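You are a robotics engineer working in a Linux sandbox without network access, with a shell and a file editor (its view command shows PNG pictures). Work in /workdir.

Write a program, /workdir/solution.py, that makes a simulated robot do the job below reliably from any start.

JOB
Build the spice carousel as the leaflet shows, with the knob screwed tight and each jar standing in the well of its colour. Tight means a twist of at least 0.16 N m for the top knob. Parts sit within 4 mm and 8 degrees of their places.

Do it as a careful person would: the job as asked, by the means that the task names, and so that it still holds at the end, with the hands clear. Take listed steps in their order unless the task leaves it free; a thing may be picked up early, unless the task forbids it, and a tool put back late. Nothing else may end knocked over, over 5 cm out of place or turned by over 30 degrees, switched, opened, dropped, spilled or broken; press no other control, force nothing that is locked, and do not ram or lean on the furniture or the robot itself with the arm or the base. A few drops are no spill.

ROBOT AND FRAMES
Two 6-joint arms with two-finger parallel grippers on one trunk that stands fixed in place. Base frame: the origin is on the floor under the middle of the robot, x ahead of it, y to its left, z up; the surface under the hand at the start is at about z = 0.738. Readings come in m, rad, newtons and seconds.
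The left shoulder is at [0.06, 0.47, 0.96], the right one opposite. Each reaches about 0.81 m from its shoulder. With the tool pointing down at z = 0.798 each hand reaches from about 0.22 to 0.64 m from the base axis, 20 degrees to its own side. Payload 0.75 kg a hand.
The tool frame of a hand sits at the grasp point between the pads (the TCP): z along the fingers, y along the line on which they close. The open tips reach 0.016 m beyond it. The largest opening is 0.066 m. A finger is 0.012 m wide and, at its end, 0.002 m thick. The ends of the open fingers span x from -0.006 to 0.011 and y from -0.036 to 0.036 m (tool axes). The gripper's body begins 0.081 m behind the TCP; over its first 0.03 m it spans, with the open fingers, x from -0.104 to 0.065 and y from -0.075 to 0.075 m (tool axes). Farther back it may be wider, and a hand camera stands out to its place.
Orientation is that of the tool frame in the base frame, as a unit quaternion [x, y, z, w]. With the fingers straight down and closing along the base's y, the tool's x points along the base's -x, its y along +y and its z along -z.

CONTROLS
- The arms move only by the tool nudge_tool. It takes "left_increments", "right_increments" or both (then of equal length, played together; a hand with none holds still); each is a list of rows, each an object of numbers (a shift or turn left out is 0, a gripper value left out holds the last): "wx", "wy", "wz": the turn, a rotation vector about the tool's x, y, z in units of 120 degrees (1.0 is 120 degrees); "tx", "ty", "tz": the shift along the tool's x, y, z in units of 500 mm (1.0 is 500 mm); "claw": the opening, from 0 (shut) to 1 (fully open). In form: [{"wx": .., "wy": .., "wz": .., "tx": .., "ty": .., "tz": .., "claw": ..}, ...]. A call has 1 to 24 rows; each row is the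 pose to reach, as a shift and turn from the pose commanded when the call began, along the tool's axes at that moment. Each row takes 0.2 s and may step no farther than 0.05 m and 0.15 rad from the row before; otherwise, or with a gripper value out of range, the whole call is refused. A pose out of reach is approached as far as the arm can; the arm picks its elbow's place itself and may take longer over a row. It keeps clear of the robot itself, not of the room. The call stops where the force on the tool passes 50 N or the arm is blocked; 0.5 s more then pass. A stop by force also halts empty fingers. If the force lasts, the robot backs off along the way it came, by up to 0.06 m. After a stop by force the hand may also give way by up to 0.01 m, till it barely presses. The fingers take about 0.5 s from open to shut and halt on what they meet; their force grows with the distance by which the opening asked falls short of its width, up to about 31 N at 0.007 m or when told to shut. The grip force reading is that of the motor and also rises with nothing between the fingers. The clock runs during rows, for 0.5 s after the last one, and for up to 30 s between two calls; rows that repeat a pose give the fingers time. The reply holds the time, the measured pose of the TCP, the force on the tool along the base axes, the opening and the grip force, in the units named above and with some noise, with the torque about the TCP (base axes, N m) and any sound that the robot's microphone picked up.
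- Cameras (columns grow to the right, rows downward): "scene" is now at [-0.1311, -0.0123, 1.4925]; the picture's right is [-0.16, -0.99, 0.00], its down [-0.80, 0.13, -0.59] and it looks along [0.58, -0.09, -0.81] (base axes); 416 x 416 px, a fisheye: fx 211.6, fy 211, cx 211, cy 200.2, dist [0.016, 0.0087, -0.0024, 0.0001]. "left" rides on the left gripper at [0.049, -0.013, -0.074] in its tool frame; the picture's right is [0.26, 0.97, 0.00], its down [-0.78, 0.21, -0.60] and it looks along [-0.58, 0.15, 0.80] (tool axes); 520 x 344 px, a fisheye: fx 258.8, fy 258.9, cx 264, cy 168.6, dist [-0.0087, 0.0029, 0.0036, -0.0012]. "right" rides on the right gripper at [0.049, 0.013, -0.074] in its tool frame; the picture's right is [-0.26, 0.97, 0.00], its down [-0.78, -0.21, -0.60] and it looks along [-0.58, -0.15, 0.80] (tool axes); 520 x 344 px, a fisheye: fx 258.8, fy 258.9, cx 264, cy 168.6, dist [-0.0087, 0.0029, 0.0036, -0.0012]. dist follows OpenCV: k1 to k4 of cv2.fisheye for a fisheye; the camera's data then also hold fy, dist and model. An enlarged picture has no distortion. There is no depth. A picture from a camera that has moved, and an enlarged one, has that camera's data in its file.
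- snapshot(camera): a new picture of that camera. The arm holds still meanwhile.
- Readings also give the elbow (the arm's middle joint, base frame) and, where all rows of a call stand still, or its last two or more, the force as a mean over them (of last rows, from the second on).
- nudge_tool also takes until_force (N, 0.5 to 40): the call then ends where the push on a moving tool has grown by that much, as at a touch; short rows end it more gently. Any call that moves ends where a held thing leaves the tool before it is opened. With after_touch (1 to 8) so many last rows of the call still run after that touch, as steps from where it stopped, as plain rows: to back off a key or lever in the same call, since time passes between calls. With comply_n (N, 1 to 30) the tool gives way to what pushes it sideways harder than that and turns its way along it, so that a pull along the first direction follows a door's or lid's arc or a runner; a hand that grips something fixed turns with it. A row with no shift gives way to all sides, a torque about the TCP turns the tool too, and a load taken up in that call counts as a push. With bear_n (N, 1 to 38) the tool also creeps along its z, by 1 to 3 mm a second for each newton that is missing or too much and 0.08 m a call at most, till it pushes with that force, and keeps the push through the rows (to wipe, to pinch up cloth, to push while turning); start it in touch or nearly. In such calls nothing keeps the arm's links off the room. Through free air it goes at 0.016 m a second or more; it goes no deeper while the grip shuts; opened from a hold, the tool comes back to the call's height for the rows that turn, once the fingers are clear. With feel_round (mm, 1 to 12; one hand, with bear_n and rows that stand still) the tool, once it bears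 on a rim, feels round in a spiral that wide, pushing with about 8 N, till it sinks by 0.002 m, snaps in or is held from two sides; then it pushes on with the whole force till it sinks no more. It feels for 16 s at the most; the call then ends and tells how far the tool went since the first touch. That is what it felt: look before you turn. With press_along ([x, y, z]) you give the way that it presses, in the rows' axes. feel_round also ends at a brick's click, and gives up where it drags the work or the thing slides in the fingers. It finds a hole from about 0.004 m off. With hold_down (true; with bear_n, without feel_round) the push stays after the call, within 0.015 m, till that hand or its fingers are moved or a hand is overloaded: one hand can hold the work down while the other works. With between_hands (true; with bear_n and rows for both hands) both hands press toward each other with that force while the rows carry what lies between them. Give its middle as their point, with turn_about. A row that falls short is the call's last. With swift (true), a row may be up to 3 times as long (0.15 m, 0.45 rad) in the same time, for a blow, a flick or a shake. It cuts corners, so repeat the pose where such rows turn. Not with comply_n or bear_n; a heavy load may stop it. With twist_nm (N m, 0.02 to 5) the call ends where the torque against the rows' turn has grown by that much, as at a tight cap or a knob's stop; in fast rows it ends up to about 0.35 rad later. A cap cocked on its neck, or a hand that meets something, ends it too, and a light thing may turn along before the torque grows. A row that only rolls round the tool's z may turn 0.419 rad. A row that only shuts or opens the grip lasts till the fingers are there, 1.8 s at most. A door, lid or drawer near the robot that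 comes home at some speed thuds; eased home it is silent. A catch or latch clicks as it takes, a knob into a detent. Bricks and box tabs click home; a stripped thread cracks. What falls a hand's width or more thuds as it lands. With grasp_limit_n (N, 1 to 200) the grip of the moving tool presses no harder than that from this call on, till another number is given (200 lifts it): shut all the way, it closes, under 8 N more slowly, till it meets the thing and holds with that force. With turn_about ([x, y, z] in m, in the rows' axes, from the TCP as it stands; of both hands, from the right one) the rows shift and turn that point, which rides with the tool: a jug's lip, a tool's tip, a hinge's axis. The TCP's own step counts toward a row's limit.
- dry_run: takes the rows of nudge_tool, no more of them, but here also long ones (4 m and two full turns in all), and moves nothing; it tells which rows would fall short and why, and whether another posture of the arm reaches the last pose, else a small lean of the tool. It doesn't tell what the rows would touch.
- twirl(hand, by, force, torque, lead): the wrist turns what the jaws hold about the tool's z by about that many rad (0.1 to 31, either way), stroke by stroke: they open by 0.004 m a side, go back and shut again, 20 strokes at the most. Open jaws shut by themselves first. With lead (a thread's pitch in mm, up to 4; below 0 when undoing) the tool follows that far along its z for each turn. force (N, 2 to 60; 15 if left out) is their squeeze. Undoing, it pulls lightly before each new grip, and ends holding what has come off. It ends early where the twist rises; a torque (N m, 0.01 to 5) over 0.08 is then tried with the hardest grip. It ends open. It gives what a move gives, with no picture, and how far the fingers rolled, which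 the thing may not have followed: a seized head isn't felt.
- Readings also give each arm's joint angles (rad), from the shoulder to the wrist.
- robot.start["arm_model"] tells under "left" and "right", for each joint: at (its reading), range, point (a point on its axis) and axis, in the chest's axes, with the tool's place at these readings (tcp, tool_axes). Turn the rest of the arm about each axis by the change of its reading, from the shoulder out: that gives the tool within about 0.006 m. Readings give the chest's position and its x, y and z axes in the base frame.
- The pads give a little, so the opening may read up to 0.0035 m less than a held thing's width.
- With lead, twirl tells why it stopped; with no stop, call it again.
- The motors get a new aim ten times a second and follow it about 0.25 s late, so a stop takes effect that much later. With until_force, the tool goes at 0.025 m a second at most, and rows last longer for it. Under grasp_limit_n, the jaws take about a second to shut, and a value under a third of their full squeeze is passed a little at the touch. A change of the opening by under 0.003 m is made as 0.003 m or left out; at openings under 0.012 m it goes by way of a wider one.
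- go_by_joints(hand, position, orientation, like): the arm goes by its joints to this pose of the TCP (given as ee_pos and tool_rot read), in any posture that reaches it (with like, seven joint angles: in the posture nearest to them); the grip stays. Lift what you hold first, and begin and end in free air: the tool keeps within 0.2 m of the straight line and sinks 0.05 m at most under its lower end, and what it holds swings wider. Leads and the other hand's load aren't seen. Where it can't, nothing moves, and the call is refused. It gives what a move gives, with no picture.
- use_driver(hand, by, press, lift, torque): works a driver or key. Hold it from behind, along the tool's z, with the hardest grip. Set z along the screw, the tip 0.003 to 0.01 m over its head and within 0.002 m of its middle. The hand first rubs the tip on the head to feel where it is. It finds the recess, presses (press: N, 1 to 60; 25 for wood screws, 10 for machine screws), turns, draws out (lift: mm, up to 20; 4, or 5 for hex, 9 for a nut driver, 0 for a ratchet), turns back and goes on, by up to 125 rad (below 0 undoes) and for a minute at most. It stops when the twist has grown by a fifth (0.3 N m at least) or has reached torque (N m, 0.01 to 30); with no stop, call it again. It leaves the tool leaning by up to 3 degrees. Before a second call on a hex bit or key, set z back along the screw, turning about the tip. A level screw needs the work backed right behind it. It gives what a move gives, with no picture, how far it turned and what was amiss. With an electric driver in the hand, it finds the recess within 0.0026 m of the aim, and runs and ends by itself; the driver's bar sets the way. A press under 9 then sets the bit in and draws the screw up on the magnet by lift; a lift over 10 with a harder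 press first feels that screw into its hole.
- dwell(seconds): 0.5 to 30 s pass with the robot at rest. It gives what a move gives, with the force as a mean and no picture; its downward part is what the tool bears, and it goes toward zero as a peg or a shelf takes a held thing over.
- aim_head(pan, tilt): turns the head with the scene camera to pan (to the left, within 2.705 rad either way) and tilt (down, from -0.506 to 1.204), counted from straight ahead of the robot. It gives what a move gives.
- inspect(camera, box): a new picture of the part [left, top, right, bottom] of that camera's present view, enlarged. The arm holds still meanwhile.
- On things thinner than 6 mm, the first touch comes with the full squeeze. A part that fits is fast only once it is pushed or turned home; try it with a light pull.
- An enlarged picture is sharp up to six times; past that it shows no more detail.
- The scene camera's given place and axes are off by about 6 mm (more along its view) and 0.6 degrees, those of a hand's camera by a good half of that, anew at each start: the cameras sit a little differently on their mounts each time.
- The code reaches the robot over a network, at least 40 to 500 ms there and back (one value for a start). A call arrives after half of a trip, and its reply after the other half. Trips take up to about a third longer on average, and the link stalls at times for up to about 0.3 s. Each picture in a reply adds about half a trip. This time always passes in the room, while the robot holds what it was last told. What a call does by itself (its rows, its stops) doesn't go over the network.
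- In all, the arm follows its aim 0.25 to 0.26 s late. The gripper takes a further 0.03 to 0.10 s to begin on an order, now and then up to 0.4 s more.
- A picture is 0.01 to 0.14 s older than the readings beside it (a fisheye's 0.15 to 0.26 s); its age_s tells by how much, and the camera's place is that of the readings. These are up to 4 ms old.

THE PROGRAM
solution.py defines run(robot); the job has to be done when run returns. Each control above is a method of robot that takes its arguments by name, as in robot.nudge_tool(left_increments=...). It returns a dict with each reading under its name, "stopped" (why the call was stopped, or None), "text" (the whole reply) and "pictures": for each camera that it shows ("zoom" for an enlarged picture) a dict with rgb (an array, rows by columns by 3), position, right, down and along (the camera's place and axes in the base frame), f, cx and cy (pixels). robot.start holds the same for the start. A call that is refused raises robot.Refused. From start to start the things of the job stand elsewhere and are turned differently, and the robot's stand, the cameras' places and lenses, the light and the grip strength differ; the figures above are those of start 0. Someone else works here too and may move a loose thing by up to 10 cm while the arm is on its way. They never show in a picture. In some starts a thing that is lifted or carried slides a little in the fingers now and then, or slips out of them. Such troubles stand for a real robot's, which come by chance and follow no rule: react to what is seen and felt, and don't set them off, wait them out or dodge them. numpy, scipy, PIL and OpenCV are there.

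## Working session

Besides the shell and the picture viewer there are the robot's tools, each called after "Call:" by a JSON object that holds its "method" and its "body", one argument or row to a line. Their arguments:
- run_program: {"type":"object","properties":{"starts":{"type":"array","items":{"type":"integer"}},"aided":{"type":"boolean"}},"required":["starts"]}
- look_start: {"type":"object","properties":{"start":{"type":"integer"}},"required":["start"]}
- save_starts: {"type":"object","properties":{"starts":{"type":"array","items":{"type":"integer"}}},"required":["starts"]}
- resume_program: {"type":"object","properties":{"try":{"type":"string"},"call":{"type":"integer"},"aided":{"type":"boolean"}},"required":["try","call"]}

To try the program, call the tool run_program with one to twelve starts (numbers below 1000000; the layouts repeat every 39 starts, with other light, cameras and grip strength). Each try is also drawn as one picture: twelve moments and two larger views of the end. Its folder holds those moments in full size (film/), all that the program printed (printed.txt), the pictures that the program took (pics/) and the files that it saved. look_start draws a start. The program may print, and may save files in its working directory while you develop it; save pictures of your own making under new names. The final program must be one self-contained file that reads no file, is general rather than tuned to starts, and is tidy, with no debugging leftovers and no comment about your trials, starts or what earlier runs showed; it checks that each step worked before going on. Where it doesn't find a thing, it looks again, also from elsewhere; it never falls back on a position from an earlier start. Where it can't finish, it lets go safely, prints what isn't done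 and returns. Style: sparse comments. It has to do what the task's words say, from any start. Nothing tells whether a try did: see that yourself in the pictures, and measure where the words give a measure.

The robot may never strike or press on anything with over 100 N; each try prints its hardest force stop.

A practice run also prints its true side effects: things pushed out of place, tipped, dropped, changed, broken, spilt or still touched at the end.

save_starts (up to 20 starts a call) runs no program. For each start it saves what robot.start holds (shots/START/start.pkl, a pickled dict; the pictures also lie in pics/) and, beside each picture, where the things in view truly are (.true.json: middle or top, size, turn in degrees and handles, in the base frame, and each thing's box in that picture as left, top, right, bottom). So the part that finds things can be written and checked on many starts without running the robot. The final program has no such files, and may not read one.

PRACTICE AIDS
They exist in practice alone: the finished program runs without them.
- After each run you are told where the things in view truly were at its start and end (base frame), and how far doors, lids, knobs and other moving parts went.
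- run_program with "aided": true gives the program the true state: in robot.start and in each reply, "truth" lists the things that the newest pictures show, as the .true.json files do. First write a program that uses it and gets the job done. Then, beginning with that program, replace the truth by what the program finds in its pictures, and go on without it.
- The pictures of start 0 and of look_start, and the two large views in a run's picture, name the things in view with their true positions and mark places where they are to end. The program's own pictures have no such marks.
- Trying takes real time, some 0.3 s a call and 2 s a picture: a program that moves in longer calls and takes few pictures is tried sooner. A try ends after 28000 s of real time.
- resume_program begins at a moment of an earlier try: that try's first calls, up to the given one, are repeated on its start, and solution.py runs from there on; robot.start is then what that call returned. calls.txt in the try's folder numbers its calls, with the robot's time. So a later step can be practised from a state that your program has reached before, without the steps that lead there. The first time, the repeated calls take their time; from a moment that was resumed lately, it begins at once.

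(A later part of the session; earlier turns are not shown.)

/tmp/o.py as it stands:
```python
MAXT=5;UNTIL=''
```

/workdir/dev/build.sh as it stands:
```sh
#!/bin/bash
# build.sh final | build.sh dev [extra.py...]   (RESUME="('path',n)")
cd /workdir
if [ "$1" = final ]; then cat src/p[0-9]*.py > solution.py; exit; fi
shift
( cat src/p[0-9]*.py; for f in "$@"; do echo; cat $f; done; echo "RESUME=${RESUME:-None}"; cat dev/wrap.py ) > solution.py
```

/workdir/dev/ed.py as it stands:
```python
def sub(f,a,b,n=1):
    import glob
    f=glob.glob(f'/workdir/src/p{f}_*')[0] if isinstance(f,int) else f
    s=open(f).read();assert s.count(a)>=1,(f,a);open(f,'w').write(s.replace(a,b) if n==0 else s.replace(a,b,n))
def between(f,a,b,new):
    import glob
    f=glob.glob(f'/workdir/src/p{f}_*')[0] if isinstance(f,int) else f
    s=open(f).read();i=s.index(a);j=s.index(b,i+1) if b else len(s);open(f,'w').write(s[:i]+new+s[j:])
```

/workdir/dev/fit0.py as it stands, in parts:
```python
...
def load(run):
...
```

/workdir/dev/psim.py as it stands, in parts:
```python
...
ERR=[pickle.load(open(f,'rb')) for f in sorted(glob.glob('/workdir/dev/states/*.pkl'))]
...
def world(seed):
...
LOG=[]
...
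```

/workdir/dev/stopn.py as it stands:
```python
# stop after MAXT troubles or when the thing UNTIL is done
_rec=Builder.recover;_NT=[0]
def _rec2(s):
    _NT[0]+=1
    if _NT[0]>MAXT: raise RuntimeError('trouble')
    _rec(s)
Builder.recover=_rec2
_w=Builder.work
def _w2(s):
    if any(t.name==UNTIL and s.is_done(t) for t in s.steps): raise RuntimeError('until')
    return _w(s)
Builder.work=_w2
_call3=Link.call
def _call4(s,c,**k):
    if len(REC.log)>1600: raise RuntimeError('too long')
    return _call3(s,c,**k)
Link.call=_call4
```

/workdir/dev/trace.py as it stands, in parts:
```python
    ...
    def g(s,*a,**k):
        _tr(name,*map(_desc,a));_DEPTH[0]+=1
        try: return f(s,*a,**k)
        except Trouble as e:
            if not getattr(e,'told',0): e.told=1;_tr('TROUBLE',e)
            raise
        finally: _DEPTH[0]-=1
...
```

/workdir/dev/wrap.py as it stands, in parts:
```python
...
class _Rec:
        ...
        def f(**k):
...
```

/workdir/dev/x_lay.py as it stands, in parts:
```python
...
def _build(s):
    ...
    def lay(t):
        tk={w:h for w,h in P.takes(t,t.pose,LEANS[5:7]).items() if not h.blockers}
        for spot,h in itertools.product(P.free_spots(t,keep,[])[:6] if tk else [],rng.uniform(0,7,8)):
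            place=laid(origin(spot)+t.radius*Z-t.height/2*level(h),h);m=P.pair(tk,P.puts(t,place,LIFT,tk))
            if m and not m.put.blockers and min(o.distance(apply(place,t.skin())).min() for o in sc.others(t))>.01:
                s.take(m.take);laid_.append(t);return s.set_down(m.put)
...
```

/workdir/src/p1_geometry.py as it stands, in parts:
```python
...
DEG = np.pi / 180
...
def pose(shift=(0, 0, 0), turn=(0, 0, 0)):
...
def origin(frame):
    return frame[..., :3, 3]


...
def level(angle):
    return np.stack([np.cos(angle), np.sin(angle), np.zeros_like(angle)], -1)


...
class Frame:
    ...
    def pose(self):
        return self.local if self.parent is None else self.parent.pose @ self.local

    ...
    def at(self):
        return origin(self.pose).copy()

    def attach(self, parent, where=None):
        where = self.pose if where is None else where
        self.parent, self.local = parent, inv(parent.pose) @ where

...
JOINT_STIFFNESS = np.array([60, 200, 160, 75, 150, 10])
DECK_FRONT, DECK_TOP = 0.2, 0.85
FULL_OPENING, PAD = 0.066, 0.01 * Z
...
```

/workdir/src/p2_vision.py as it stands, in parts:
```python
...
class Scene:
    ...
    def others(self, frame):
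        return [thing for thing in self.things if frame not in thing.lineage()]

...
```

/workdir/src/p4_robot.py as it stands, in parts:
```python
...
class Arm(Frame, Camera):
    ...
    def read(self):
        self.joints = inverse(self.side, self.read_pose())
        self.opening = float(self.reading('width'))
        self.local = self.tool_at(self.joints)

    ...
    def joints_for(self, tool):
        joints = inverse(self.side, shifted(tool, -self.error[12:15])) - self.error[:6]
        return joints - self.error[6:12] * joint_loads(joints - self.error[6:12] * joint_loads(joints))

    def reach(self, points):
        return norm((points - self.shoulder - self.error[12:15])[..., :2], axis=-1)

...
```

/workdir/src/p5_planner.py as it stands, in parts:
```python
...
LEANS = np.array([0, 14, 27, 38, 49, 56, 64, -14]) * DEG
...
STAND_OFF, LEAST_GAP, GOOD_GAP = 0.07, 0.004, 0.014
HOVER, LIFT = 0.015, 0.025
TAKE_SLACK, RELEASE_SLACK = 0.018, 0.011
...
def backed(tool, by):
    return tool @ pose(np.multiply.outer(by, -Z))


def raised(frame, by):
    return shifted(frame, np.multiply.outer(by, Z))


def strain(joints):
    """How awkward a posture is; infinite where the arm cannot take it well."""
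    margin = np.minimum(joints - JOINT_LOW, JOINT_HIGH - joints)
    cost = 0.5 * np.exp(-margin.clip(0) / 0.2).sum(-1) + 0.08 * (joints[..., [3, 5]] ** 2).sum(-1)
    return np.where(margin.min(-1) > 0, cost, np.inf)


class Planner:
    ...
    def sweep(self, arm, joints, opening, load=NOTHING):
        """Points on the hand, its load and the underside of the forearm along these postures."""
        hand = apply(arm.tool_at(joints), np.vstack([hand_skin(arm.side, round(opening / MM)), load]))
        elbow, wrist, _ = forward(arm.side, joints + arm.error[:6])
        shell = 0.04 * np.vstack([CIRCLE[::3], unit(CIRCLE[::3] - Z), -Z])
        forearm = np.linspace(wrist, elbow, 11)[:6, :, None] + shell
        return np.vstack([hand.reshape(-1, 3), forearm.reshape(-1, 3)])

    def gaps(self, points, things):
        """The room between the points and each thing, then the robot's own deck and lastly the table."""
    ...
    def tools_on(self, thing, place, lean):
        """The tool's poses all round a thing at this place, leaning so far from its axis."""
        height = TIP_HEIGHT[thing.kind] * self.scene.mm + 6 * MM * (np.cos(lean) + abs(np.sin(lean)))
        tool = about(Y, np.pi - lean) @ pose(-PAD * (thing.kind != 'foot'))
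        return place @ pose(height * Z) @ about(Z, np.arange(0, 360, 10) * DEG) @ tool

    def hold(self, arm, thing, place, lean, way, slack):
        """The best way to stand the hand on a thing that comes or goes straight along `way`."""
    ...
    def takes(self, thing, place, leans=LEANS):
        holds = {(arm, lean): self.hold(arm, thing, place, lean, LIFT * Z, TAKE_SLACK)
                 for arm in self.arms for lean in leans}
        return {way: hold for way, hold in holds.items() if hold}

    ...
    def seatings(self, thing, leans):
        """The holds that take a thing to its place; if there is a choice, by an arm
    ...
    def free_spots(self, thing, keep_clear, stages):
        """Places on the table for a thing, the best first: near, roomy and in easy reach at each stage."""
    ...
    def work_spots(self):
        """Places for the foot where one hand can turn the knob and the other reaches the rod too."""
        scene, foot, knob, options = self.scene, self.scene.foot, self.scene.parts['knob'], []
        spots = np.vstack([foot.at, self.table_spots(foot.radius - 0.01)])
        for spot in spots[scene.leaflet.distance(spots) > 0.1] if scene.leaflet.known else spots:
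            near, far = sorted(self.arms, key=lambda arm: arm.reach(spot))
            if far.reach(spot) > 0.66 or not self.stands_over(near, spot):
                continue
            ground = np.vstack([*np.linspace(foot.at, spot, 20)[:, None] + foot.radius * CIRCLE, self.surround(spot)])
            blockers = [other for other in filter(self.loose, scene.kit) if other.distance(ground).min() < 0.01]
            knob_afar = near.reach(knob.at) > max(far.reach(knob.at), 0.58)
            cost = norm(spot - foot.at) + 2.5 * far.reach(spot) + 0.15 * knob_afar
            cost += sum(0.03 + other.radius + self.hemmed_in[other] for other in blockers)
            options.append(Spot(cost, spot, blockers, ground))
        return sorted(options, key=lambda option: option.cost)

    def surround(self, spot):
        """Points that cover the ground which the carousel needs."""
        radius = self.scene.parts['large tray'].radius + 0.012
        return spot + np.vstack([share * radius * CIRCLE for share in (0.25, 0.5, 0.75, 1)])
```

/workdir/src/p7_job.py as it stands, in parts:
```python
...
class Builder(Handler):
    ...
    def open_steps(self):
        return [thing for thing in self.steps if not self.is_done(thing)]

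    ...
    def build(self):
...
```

View /tmp/m.png

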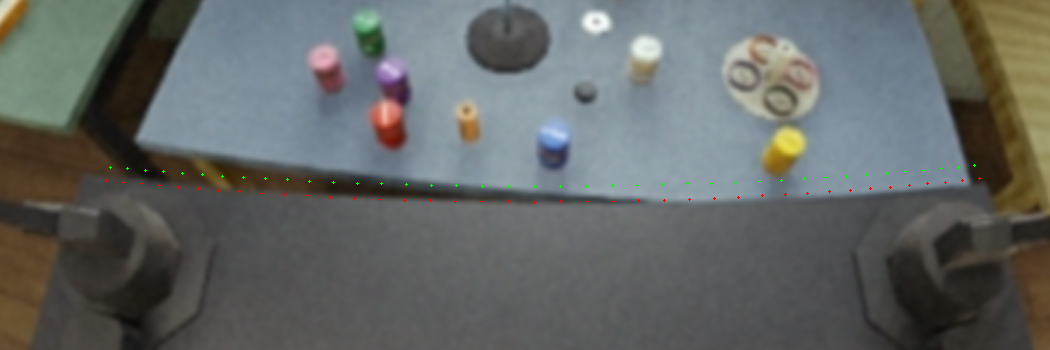

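```bash
cd /workdir; sed -i 's/DECK_FRONT, DECK_TOP = 0.2, 0.85/DECK_FRONT, DECK_TOP = 0.19, 0.845/' src/p1_geometry.py; sleep 570; cat /tmp/a.txt /tmp/b.txt | wc -l
```

```text
40
```

```bash
sleep 575; cat /tmp/a.txt /tmp/b.txt | wc -l
```

```text
76
```

```bash
sleep 575; cat /tmp/a.txt /tmp/b.txt | wc -l; sort -n /tmp/a.txt /tmp/b.txt | grep '{\|!\|FAIL\|Error' | cut -c1-300
```

```text
113
52 ok 27s [ 0.35 -0.05] moves 2 !7 
58 ok 27s [ 0.33 -0.02] moves 2 !7 
65 ok 22s [ 0.33 -0.04] moves 1 !6 
66 ok 34s [ 0.34 -0.05] moves 3 (kno) (ora) beaL49 larL49 redL64 yelR14 greL14 bluR14 (pur) whiR49 colR27 smaR14 knoL27 knoR0 oraL38 purR27 blaL27 pinL38 {'there is no way to move the knob.': 1}
89 FAIL 1s [ 0.61 -0.05] moves 0  {'there is no place for the foot.': 8}
90 ok 28s [0.34 0.06] moves 4 !6 
93 ok 32s [ 0.36 -0.06] moves 4 !6 
103 ok 24s [ 0.38 -0.08] moves 1 !5 
152 FAIL 29s [ 0.31 -0.02] moves 3 (bea) (ora) (pur) beaR49 larL49 redR49 yelR14 <kno[ 0.68 -0.09]> greL14 bluR14 whiR14 colR27 smaR14 {'there is no way to move the knob.': 8}
```

```bash
cd /workdir; cat /tmp/a.txt /tmp/b.txt | wc -l; pgrep -fc psim; export OMP_NUM_THREADS=1 OPENBLAS_NUM_THREADS=1; cat > /tmp/t.py <<'EOF'
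__name__='x'
exec(open('/workdir/dev/psim.py').read())
B,rng=world(89);sc,pl=B.scene,B.planner;f=sc.foot
print(f.at,sc.mm,[a.reach(f.at) for a in B.arms],[a.error[12:15] for a in B.arms])
sp=pl.work_spots();print(len(sp),[s.at[:2] for s in sp[:3]])
print({(a.name,round(l/DEG)):(round(h.cost,1),[b.name for b in h.blockers]) for (a,l),h in pl.takes(f,f.pose).items()})
for a in B.arms:
  for l in LEANS[3:7]: print(a.name,round(l/DEG),a.joints_for(pl.tools_on(f,f.pose,l))[:,2].max(),bool(pl.hold(a,f,f.pose,l,sp[0].at-f.at,TAKE_SLACK)))
B,rng=world(152);sc,pl=B.scene,B.planner;k=sc.parts['knob']
with contextlib.redirect_stdout(None): B.build()
print(k.at,[a.reach(k.at) for a in B.arms],B.open_steps()[:1] and B.open_steps()[0].name)
print({(a.name,round(l/DEG)):(round(h.cost,1),[b.name for b in h.blockers]) for (a,l),h in pl.takes(k,k.pose).items()})
for a in B.arms[1:]:
  for l in LEANS[3:7]:
    j=a.joints_for(pl.tools_on(k,k.pose,l));print(a.name,round(l/DEG),j[:,2].max(),pl.gaps(pl.sweep(a,j[j[:,2].argmax()][None],.05),[]))
EOF
python3 /tmp/t.py | sed 's/np.float64//g'
```

```text
143
4
[ 0.61 -0.05  0.74] 0.001037791437552118 [(0.7538218337505422), (0.7012928186276942)] [array([-0.01, -0.01, -0.  ]), array([-0., -0.,  0.])]
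0 []
{('right', 38): ((0.6), []), ('right', 49): ((0.7), []), ('right', 56): ((1.4), []), ('right', 64): ((2.3), [])}Traceback (most recent call last):
  File "/tmp/t.py", line 8, in <module>
    for l in LEANS[3:7]: print(a.name,round(l/DEG),a.joints_for(pl.tools_on(f,f.pose,l))[:,2].max(),bool(pl.hold(a,f,f.pose,l,sp[0].at-f.at,TAKE_SLACK)))
                                                                                                                              ~~^^^
IndexError: list index out of range
```

```bash
cd /workdir; export OMP_NUM_THREADS=1 OPENBLAS_NUM_THREADS=1; sed -i 's/if far.reach(spot) > 0.66 or/if far.reach(spot) > 0.7 or/' src/p5_planner.py; python3 /tmp/t.py | sed 's/np.float64//g' | tail -7;  sort -n /tmp/a.txt /tmp/b.txt | awk '$1>152' | grep '{\|FAIL\|Error' | cut -c1-300
```

```text
right 64 1.2125807109420288 True
[ 0.68 -0.09  0.73] [(0.8432249219241578), (0.7265062645559234)] knob
{}
right 38 0.48557059601021235 [0.21 0.01]
right 49 0.8585527459013846 [0.2  0.01]
right 56 0.9741394152602275 [0.19 0.  ]
right 64 1.050859449258878 [ 0.18 -0.01]
161 FAIL 12s [0.37 0.08] moves 1 (kno) {'there is no way to move the bearing.': 8}
```

```bash
cd /workdir; export OMP_NUM_THREADS=1 OPENBLAS_NUM_THREADS=1; cat > /tmp/t.py <<'EOF'
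__name__='x'
exec(open('/workdir/dev/psim.py').read())
B,rng=world(int(sys.argv[1]));sc,pl=B.scene,B.planner
class St(BaseException):pass
def rec(s): raise St()
Builder.recover=rec
try: B.build()
except St: pass
print(LOG)
k=B.open_steps()[0]
D=lambda H:{(a.name[0],round(l/DEG)):(round(h.cost,1),*[b.name for b in h.blockers]) for (a,l),h in H.items()}
print(k.name,k.at,[a.reach(k.at) for a in B.arms],sc.foot.at,[a.reach(sc.foot.at) for a in B.arms],sc.mm)
tk=pl.takes(k,k.pose);pu=pl.seatings(k,[0] if k.kind=='knob' else LEANS);print('takes',D(tk),'puts',D(pu))
print([origin(p)[:2] for p in pl.free_spots(k,pl.surround(sc.foot.at),[tk,pu])])
EOF
python3 /tmp/t.py 152 2>&1| sed 's/np.float64//g;s/array//g' > /tmp/c.txt & python3 /tmp/t.py 161 2>&1| sed 's/np.float64//g;s/array//g'; wait; cat /tmp/c.txt
```

```text
Looking again, since there is no way to move the bearing.
['(kno)']
bearing [0.61 0.01 0.73] [(0.7225487139374829), (0.7291844256263964)] [0.37 0.08 0.73] [(0.5073151352556521), (0.635986441037241)] 0.0010312584332293592
takes {} puts {('l', 49): ((1.9),), ('l', 56): ((2.0),), ('l', 64): ((2.1),), ('r', 49): ((1.9),), ('r', 56): ((2.2),), ('r', 64): ((7.0), 'purple jar')}
Traceback (most recent call last):
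  File "/tmp/t.py", line 14, in <module>
    print([origin(p)[:2] for p in pl.free_spots(k,pl.surround(sc.foot.at),[tk,pu])])
                                  ~~~~~~~~~~~~~^^^^^^^^^^^^^^^^^^^^^^^^^^^^^^^^^^^
  File "/workdir/src/p5_planner.py", line 160, in free_spots
    awkward = np.min([abs(arm.reach(spots) - 0.43 - 0.2 * np.sin(lean)) for arm, lean in ways], 0)
ValueError: zero-size  to reduction operation minimum which has no identity
Looking again, since there is no way to move the knob.
['(bea)', '(ora)', '(pur)', 'beaR49', 'larL49', 'redR49', 'yelR14', '<kno[ 0.68 -0.09]>', 'greL14', 'bluR14', 'whiR14', 'colR27', 'smaR14']
knob [ 0.68 -0.09  0.73] [(0.8432249219241578), (0.7265062645559234)] [ 0.31 -0.02  0.73] [(0.5522774906663702), (0.5120260865924587)] 0.0009664818376607306
takes {} puts {('r', 0): ((1.0),)}
Traceback (most recent call last):
  File "/tmp/t.py", line 14, in <module>
    print([origin(p)[:2] for p in pl.free_spots(k,pl.surround(sc.foot.at),[tk,pu])])
                                  ~~~~~~~~~~~~~^^^^^^^^^^^^^^^^^^^^^^^^^^^^^^^^^^^
  File "/workdir/src/p5_planner.py", line 160, in free_spots
    awkward = np.min([abs(arm.reach(spots) - 0.43 - 0.2 * np.sin(lean)) for arm, lean in ways], 0)
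ValueError: zero-size  to reduction operation minimum which has no identity
```

```bash
cd /workdir; export OMP_NUM_THREADS=1 OPENBLAS_NUM_THREADS=1; cat > /tmp/t.py <<'EOF'
__name__='x'
exec(open('/workdir/dev/psim.py').read())
B,rng=world(161);sc,pl=B.scene,B.planner;k=sc.parts['bearing'];o=sc.others(k)
for a in B.arms:
  print(a.error[:6]/DEG)
  for l in (38,43,49,56):
    T=pl.tools_on(k,k.pose,l*DEG)[:,None];j=a.joints_for(np.hstack([backed(T,np.linspace(0,STAND_OFF,4)),raised(T,LIFT)]));ok=np.flatnonzero(np.isfinite(strain(j).max(1)))
    print(a.name,l,[(int(i*10),([x.name for x in o]+['deck','table'])[(g:=pl.gaps(pl.sweep(a,j[i],.06),o))[:-1].argmin()],round(g[:-1].min()*1e3),round(g[-1]*1e3)) for i in ok])
EOF
python3 /tmp/t.py
```

```text
[-0.63  1.18  0.64  1.16  3.72  1.27]
left 38 []
left 43 [(220, 'black jar', -6, 2)]
left 49 []
left 56 [(200, 'black jar', -14, -2)]
[ 0.13  0.08  1.27 -0.59  4.89  1.52]
right 38 []
right 43 []
right 49 []
right 56 []
```

```bash
cd /workdir; export OMP_NUM_THREADS=1 OPENBLAS_NUM_THREADS=1; cat > /tmp/t.py <<'EOF'
__name__='x'
exec(open('/workdir/dev/psim.py').read())
B,rng=world(161);sc,pl=B.scene,B.planner;k=sc.parts['bearing'];o=sc.others(k)
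a=B.arms[0];print(k.at,a.reach(k.at),[(x.name,x.at[:2]) for x in o if norm(x.at-k.at)<.13])
for l in (38,43,49,56):
    T=pl.tools_on(k,pose(k.at),l*DEG)[:,None];j=a.joints_for(np.hstack([backed(T,np.linspace(0,STAND_OFF,2)),raised(T,LIFT)]))
    for i in range(28,36): print(l,i*10,j[i,0],j[i,1],j[i,2][2],np.isfinite(strain(j[i])))
EOF
python3 /tmp/t.py; grep -n "JOINT_LOW" src/p1*; python3 -c "
import pickle;s=pickle.load(open('/workdir/shots/0/start.pkl','rb'));print([j['range'] for j in s['arm_model']['left']['joints']] if 'joints' in s['arm_model']['left'] else s['arm_model']['left'])"
```

```text
[0.61 0.01 0.73] 0.7225487139374829 [('blue jar', array([ 0.57, -0.11])), ('orange jar', array([ 0.5 , -0.03])), ('black jar', array([0.6 , 0.12]))]
38 280 [ 0.58  1.44  0.19  0.52  1.   -1.02] [ 0.53  1.23  0.45  0.56  0.99 -1.09] 0.18736121278392023 [False False False]
38 290 [ 0.61  1.44  0.19  0.43  0.9  -0.81] [ 0.56  1.06  0.78  0.54  0.74 -0.99] 0.18739482007701766 [False  True False]
38 300 [ 0.64  1.4   0.28  0.32  0.78 -0.59] [ 0.61  0.98  0.94  0.45  0.57 -0.78] 0.3641031003102632 [False  True False]
38 310 [ 0.67  1.29  0.5   0.19  0.61 -0.35] [ 0.66  0.94  1.02  0.26  0.45 -0.45] 0.5387952519690157 [False  True False]
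38 320 [ 0.71  1.27  0.55 -0.02  0.57 -0.02] [ 0.71  0.93  1.05 -0.02  0.41 -0.02] 0.5803396607781351 [False  True False]
38 330 [ 0.75  1.29  0.5  -0.23  0.61  0.31] [ 0.77  0.94  1.02 -0.31  0.45  0.41] 0.5368317206412202 [False  True False]
38 340 [ 0.78  1.41  0.26 -0.36  0.79  0.55] [ 0.82  0.98  0.94 -0.49  0.57  0.74] 0.3563815360359609 [False  True False]
38 350 [ 0.82  1.44  0.19 -0.48  0.91  0.77] [ 0.86  1.06  0.77 -0.58  0.75  0.95] 0.18739428730790622 [False  True False]
43 280 [ 0.56  1.46  0.19  0.62  0.95 -1.09] [ 0.5   1.15  0.66  0.71  0.87 -1.27] 0.18737401995845931 [False  True False]
43 290 [ 0.59  1.47  0.19  0.53  0.83 -0.89] [ 0.54  1.02  0.92  0.73  0.63 -1.18] 0.3339545471568787 [False  True False]
43 300 [ 0.63  1.27  0.59  0.49  0.55 -0.78] [ 0.59  0.94  1.07  0.67  0.44 -1.  ] 0.6228705549394679 [False  True False]
43 310 [ 0.67  1.22  0.7   0.3   0.42 -0.47] [ 0.65  0.9   1.16  0.46  0.29 -0.65] 0.7302529352007848 [False  True  True]
43 320 [ 0.71  1.2   0.73 -0.02  0.37 -0.02] [ 0.71  0.89  1.18 -0.03  0.22 -0.01] 0.7618211432251079 [ True  True  True]
43 330 [ 0.75  1.22  0.7  -0.35  0.42  0.43] [ 0.77  0.9   1.16 -0.5   0.29  0.61] 0.7288063693389306 [False  True  True]
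43 340 [ 0.79  1.27  0.58 -0.54  0.56  0.74] [ 0.83  0.95  1.07 -0.71  0.44  0.96] 0.6193718224138793 [False  True False]
43 350 [ 0.83  1.47  0.19 -0.57  0.83  0.85] [ 0.88  1.02  0.92 -0.77  0.63  1.14] 0.3184094277420099 [False  True False]
49 280 [ 0.54  1.49  0.19  0.76  0.89 -1.19] [ 0.47  1.12  0.8   0.91  0.79 -1.47] 0.18738495909767014 [False  True False]
49 290 [ 0.58  1.32  0.54  0.79  0.62 -1.17] [ 0.52  1.    1.05  1.    0.55 -1.47] 0.5932314842260457 [False  True False]
49 300 [ 0.62  1.22  0.75  0.78  0.4  -1.06] [ 0.57  0.92  1.2   1.07  0.34 -1.41] 0.7837806553554578 [False  True  True]
49 310 [ 0.66  1.17  0.85  0.57  0.23 -0.74] [ 0.64  0.88  1.28  1.03  0.15 -1.22] 0.8768896260968142 [ True False  True]
49 320 [ 0.71  1.16  0.88 -0.03  0.16 -0.01] [ 0.71  0.87  1.31 -0.05  0.01  0.01] 0.9054999837782691 [False False False]
49 330 [ 0.76  1.17  0.84 -0.62  0.24  0.71] [ 0.78  0.88  1.28 -1.08  0.15  1.19] 0.8755907058894294 [ True False  True]
49 340 [ 0.81  1.22  0.75 -0.82  0.41  1.02] [ 0.85  0.93  1.19 -1.11  0.35  1.37] 0.7808786699613425 [False  True  True]
49 350 [ 0.85  1.32  0.53 -0.83  0.63  1.13] [ 0.9   1.    1.04 -1.04  0.56  1.42] 0.5871637632893245 [False  True False]
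56 280 [ 0.52  1.53  0.19  0.93  0.85 -1.32] [ 0.44  1.12  0.9   1.16  0.76 -1.72] 0.31286964764176034 [False  True False]
56 290 [ 0.56  1.29  0.68  1.11  0.54 -1.49] [ 0.49  1.    1.14  1.35  0.54 -1.82] 0.7313016567181683 [False  True False]
56 300 [ 0.61  1.2   0.86  1.25  0.32 -1.54] [ 0.56  0.93  1.3   1.62  0.35 -1.97] 0.902070713766507 [False  True  True]
56 310 [ 0.66  1.16  0.96  1.38  0.13 -1.55] [ 0.63  0.89  1.39  2.09  0.18 -2.29] 0.9911381830984715 [False False False]
56 320 [ 0.71  1.15  0.99 -0.42 -0.06  0.38] [ 0.71  0.88  1.42 -3.15  0.09  3.11] 1.0190170383578099 [False False False]
56 330 [ 0.77  1.16  0.95 -1.42  0.13  1.5 ] [ 0.79  0.89  1.39 -2.11  0.18  2.23] 0.9898780728337638 [False False False]
56 340 [ 0.82  1.2   0.86 -1.29  0.33  1.49] [ 0.87  0.93  1.3  -1.65  0.35  1.92] 0.8993414673971145 [False  True  True]
56 350 [ 0.86  1.29  0.68 -1.15  0.55  1.45] [ 0.93  1.    1.14 -1.38  0.55  1.77] 0.7262335254351904 [False  True False]
301:JOINT_LOW = np.array([-3.0, -1.2, 0.42, -2.8, 0.2, -2.9])
{'at': [0.78557, 0.43075, 0.00017, 1.30603, -0.0007, 1.42035, 0.78191], 'range': [[-3.05433, 3.05433], [-1.81514, 1.22173], [0.0, 0.0], [0.03491, 3.10669], [-3.05433, 3.05433], [-1.8326, 2.19911], [-3.05433, 3.05433]], 'point': [[0.06, 0.47, -0.048], [0.06, 0.47, 0.0], [0.06, 0.47, 0.0], [0.1868, 0.3431, 0.2477], [0.3263, 0.2036, 0.2147], [0.396, 0.1339, 0.1981], [0.3949, 0.1351, 0.0934]], 'axis': [[0.0, 0.0, -1.0], [0.7073, 0.707, 0.0], [0.0, 0.0, 0.0], [0.7073, 0.707, 0.0], [-0.6972, 0.6975, 0.1653], [0.7073, 0.7069, 0.0007], [0.0106, -0.0116, 0.9999]], 'slides': [False, False, False, False, False, False, False], 'tcp': [0.3939, 0.1362, -0.0016], 'tool_axes': [[-0.9999, 0.003, 0.0099], [0.0032, 0.9999, 0.0115], [-0.0098, 0.0116, -0.9999]]}
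```

```bash
cd /workdir; export OMP_NUM_THREADS=1 OPENBLAS_NUM_THREADS=1; cat > dev/reach.py <<'EOF'
__name__='x'
exec(open('/workdir/dev/psim.py').read())
R={}
for n in range(39):
    B,rng=world(n)
    for t in B.scene.kit: R.setdefault(t.kind,[]).append((round(min(np.hypot(t.at[0]-.06,t.at[1]-s) for s in(.47,-.47))*1e3),n))
for k in R: print(k,sorted(R[k])[-4:])
E=np.unique(np.array([(S['arms'][a]['error'][:6]/DEG).round(1) for S in ERR for a in S['arms']]),axis=0);print(len(E),E.std(0),abs(E).max(0))
rs=np.arange(.68,.80,.01);print(' '*11,rs)
for kind in ('bearing','knob','large tray'):
    n=np.zeros(len(rs))
    for seed in range(20):
        B,rng=world(seed);sc,pl=B.scene,B.planner;t=sc.parts[kind];a=B.arms[0];sc.others=lambda t:[sc.foot];sc.foot.local=pose([0,-1,0])
        for i,r in enumerate(rs):
            t.attach(sc.table,pose(np.r_[(a.shoulder+r*level(-.5))[:2],sc.table.at[2]],rng.normal()*Z))
            n[i]+=any(pl.hold(a,t,t.pose,l,LIFT*Z,TAKE_SLACK) for l in LEANS[LEANS>.5])
    print(f'{kind:11}',n/20)
EOF
python3 dev/reach.py; grep -n "LEANS\|0, 360, 10\|JOINT_LOW" src/*
```

```text
foot [(639, 29), (651, 4), (655, 32), (691, 11)]
bearing [(666, 7), (686, 0), (703, 26), (710, 5)]
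large tray [(627, 15), (653, 20), (659, 10), (702, 16)]
column [(707, 15), (716, 11), (729, 4), (736, 17)]
small tray [(595, 25), (609, 2), (615, 8), (701, 37)]
knob [(660, 35), (680, 30), (682, 21), (716, 8)]
jar [(716, 30), (721, 21), (740, 27), (747, 10)]
14 [0.63 0.35 0.41 2.69 1.49 1.9 ] [1.3 0.7 0.7 5.7 2.7 3.6]
            [0.68 0.69 0.7  0.71 0.72 0.73 0.74 0.75 0.76 0.77 0.78 0.79]
bearing     [1.   1.   1.   1.   0.85 0.3  0.   0.   0.   0.   0.   0.  ]
knob        [1.   1.   1.   1.   1.   0.55 0.05 0.   0.   0.   0.   0.  ]
large tray  [1.   1.   1.   1.   1.   1.   0.55 0.05 0.   0.   0.   0.  ]
src/p1_geometry.py:301:JOINT_LOW = np.array([-3.0, -1.2, 0.42, -2.8, 0.2, -2.9])
src/p4_robot.py:269:    return joints.clip(JOINT_LOW - 0.08, JOINT_HIGH + 0.015)
src/p5_planner.py:5:LEANS = np.array([0, 14, 27, 38, 49, 56, 64, -14]) * DEG
src/p5_planner.py:31:    margin = np.minimum(joints - JOINT_LOW, JOINT_HIGH - joints)
src/p5_planner.py:79:        return place @ pose(height * Z) @ about(Z, np.arange(0, 360, 10) * DEG) @ tool
src/p5_planner.py:108:    def takes(self, thing, place, leans=LEANS):
src/p5_planner.py:132:                        for arm in self.arms for lean in LEANS[4:6])
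src/p5_planner.py:184:        any_lean = {(arm, lean): hold for (arm, _), hold in puts.items() for lean in LEANS}
src/p5_planner.py:211:            legs = (arm.joints_for(shifted(tool, np.linspace(0, move, 6))).clip(JOINT_LOW, JOINT_HIGH)
src/p6_worker.py:69:            joints = arm.joints_for(tool).clip(JOINT_LOW, JOINT_HIGH)
src/p7_job.py:351:        puts = planner.seatings(thing, [0] if screwing else LEANS)
```

```bash
cd /workdir; export OMP_NUM_THREADS=1 OPENBLAS_NUM_THREADS=1; cat > /tmp/e.py <<'EOF'
exec(open('dev/ed.py').read())
sub(5,"LEANS = np.array([0, 14, 27, 38, 49, 56, 64, -14]) * DEG","LEANS = np.array([0, 14, 27, 38, 44, 49, 56, 64, -14]) * DEG")
sub(5,"LEANS[4:6]","LEANS[5:7]")
sub(1,"[-3.0, -1.2, 0.42, -2.8, 0.2, -2.9]","[-3.0, -1.2, 0.42, -2.8, 0.12, -2.9]")
sub(4,"JOINT_LOW - 0.08","JOINT_LOW - 0.06")
EOF
python3 /tmp/e.py; sed -i 's/^for n in range(39):/for n in range(0):/' dev/reach.py; python3 dev/reach.py | tail -4; sed -i 's/np.arange(0, 360, 10)/np.arange(0, 360, 5)/' src/p5_planner.py;  python3 dev/reach.py | tail -3; grep -n "JOINT_HIGH =" src/p1*
```

```text
            [0.68 0.69 0.7  0.71 0.72 0.73 0.74 0.75 0.76 0.77 0.78 0.79]
bearing     [1.   1.   1.   1.   0.95 0.5  0.   0.   0.   0.   0.   0.  ]
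knob        [1.  1.  1.  1.  1.  0.7 0.2 0.  0.  0.  0.  0. ]
large tray  [1.   1.   1.   1.   1.   1.   0.65 0.1  0.   0.   0.   0.  ]
bearing     [1.   1.   1.   1.   0.95 0.5  0.05 0.   0.   0.   0.   0.  ]
knob        [1.   1.   1.   1.   1.   0.8  0.25 0.   0.   0.   0.   0.  ]
large tray  [1.   1.   1.   1.   1.   1.   0.75 0.15 0.   0.   0.   0.  ]
302:JOINT_HIGH = np.array([3.0, 1.2, 2.85, 2.8, 2.12, 2.9])
```

```bash
cd /workdir; export OMP_NUM_THREADS=1 OPENBLAS_NUM_THREADS=1; sed -i 's/np.arange(0, 360, 5)/np.arange(0, 360, 10)/' src/p5_planner.py; sed -i 's/0.42, -2.8, 0.12, -2.9/0.42, -2.8, 0.16, -2.9/; s/\[3.0, 1.2, 2.85/[3.0, 1.21, 2.85/' src/p1_geometry.py; sed -i 's/JOINT_LOW - 0.06, JOINT_HIGH + 0.015/JOINT_LOW - 0.07, JOINT_HIGH + 0.01/' src/p4_robot.py; python3 dev/reach.py | tail -3; sort -n /tmp/a.txt /tmp/b.txt | awk '$1>161' | grep '{\|FAIL\|Error' | cut -c1-300; (V=1 python3 dev/psim.py 161 89 66 > /tmp/a.txt 2>&1 &  V=1 python3 dev/psim.py 152 19 8 >/tmp/b.txt 2>&1; wait); cat /tmp/a.txt /tmp/b.txt
```

```text
bearing     [1.   1.   1.   1.   1.   0.55 0.05 0.   0.   0.   0.   0.  ]
knob        [1.   1.   1.   1.   1.   0.9  0.15 0.   0.   0.   0.   0.  ]
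large tray  [1.   1.   1.   1.   1.   1.   0.7  0.15 0.   0.   0.   0.  ]
161 ok 31s [0.36 0.09] moves 4 (kno) (bla) (bea) beaL49 larL49 redL14 yelR27 greL0 (blu) <whi[0.24 0.15]> bluL38 whiL27 colL27 smaR38 <bla[0.6  0.24]> knoL0 oraR56 purR27 blaL14 pinL0 
89 ok 23s [ 0.39 -0.1 ] moves 4 (kno) (yel) (ora) beaL49 larL49 redL56 yelL27 greL27 <ora[ 0.57 -0.17]> bluR27 whiR27 colL38 smaR14 (kno) knoR0 oraR14 purL56 blaL27 pinL44 
66 ok 36s [ 0.34 -0.05] moves 3 (kno) (ora) beaL49 larL49 redL64 yelR14 greL14 bluR14 (pur) whiR44 colR27 smaR14 knoL14 knoR0 oraL38 purR27 blaL27 pinL38 {'there is no way to move the knob.': 1}
191 ok 31s [ 0.31 -0.02] moves 4  
193 ok 26s [ 0.37 -0.1 ] moves 3  
152 ok 32s [ 0.31 -0.02] moves 4 (bea) (ora) (pur) beaR49 larL49 redR44 yelR14 <kno[ 0.68 -0.09]> greL14 bluR14 whiR14 colR27 smaR14 (kno) knoR0 oraL14 purR14 blaL14 pinL27 
19 ok 29s [ 0.33 -0.04] moves 2 (bea) (whi) <red[0.46 0.21]> beaR49 larL49 redL44 yelR0 greL14 bluR14 whiR14 colL27 smaR14 knoR0 oraR27 purL27 blaR14 pinL14 
8 ok 23s [ 0.38 -0.07] moves 4 (blu) (bla) beaL49 larL49 redR44 yelR-14 greL14 bluR14 whiR27 colL38 smaR27 (kno) knoR0 oraL49 purL27 blaR27 (pin) pinR44 
190 ok 22s [0.36 0.05] moves 1  
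192 ok 24s [ 0.36 -0.03] moves 4  
194 ok 27s [ 0.33 -0.06] moves 3  
```

```bash
cd /workdir; pkill -f psim; echo "MAXT=6;UNTIL=''" > /tmp/o.py; dev/build.sh dev dev/trace.py /tmp/o.py dev/stopn.py; python3 -c "import solution"; mkdir -p bak/src_h; cp src/* bak/src_h/
```

```text
(no output)
```

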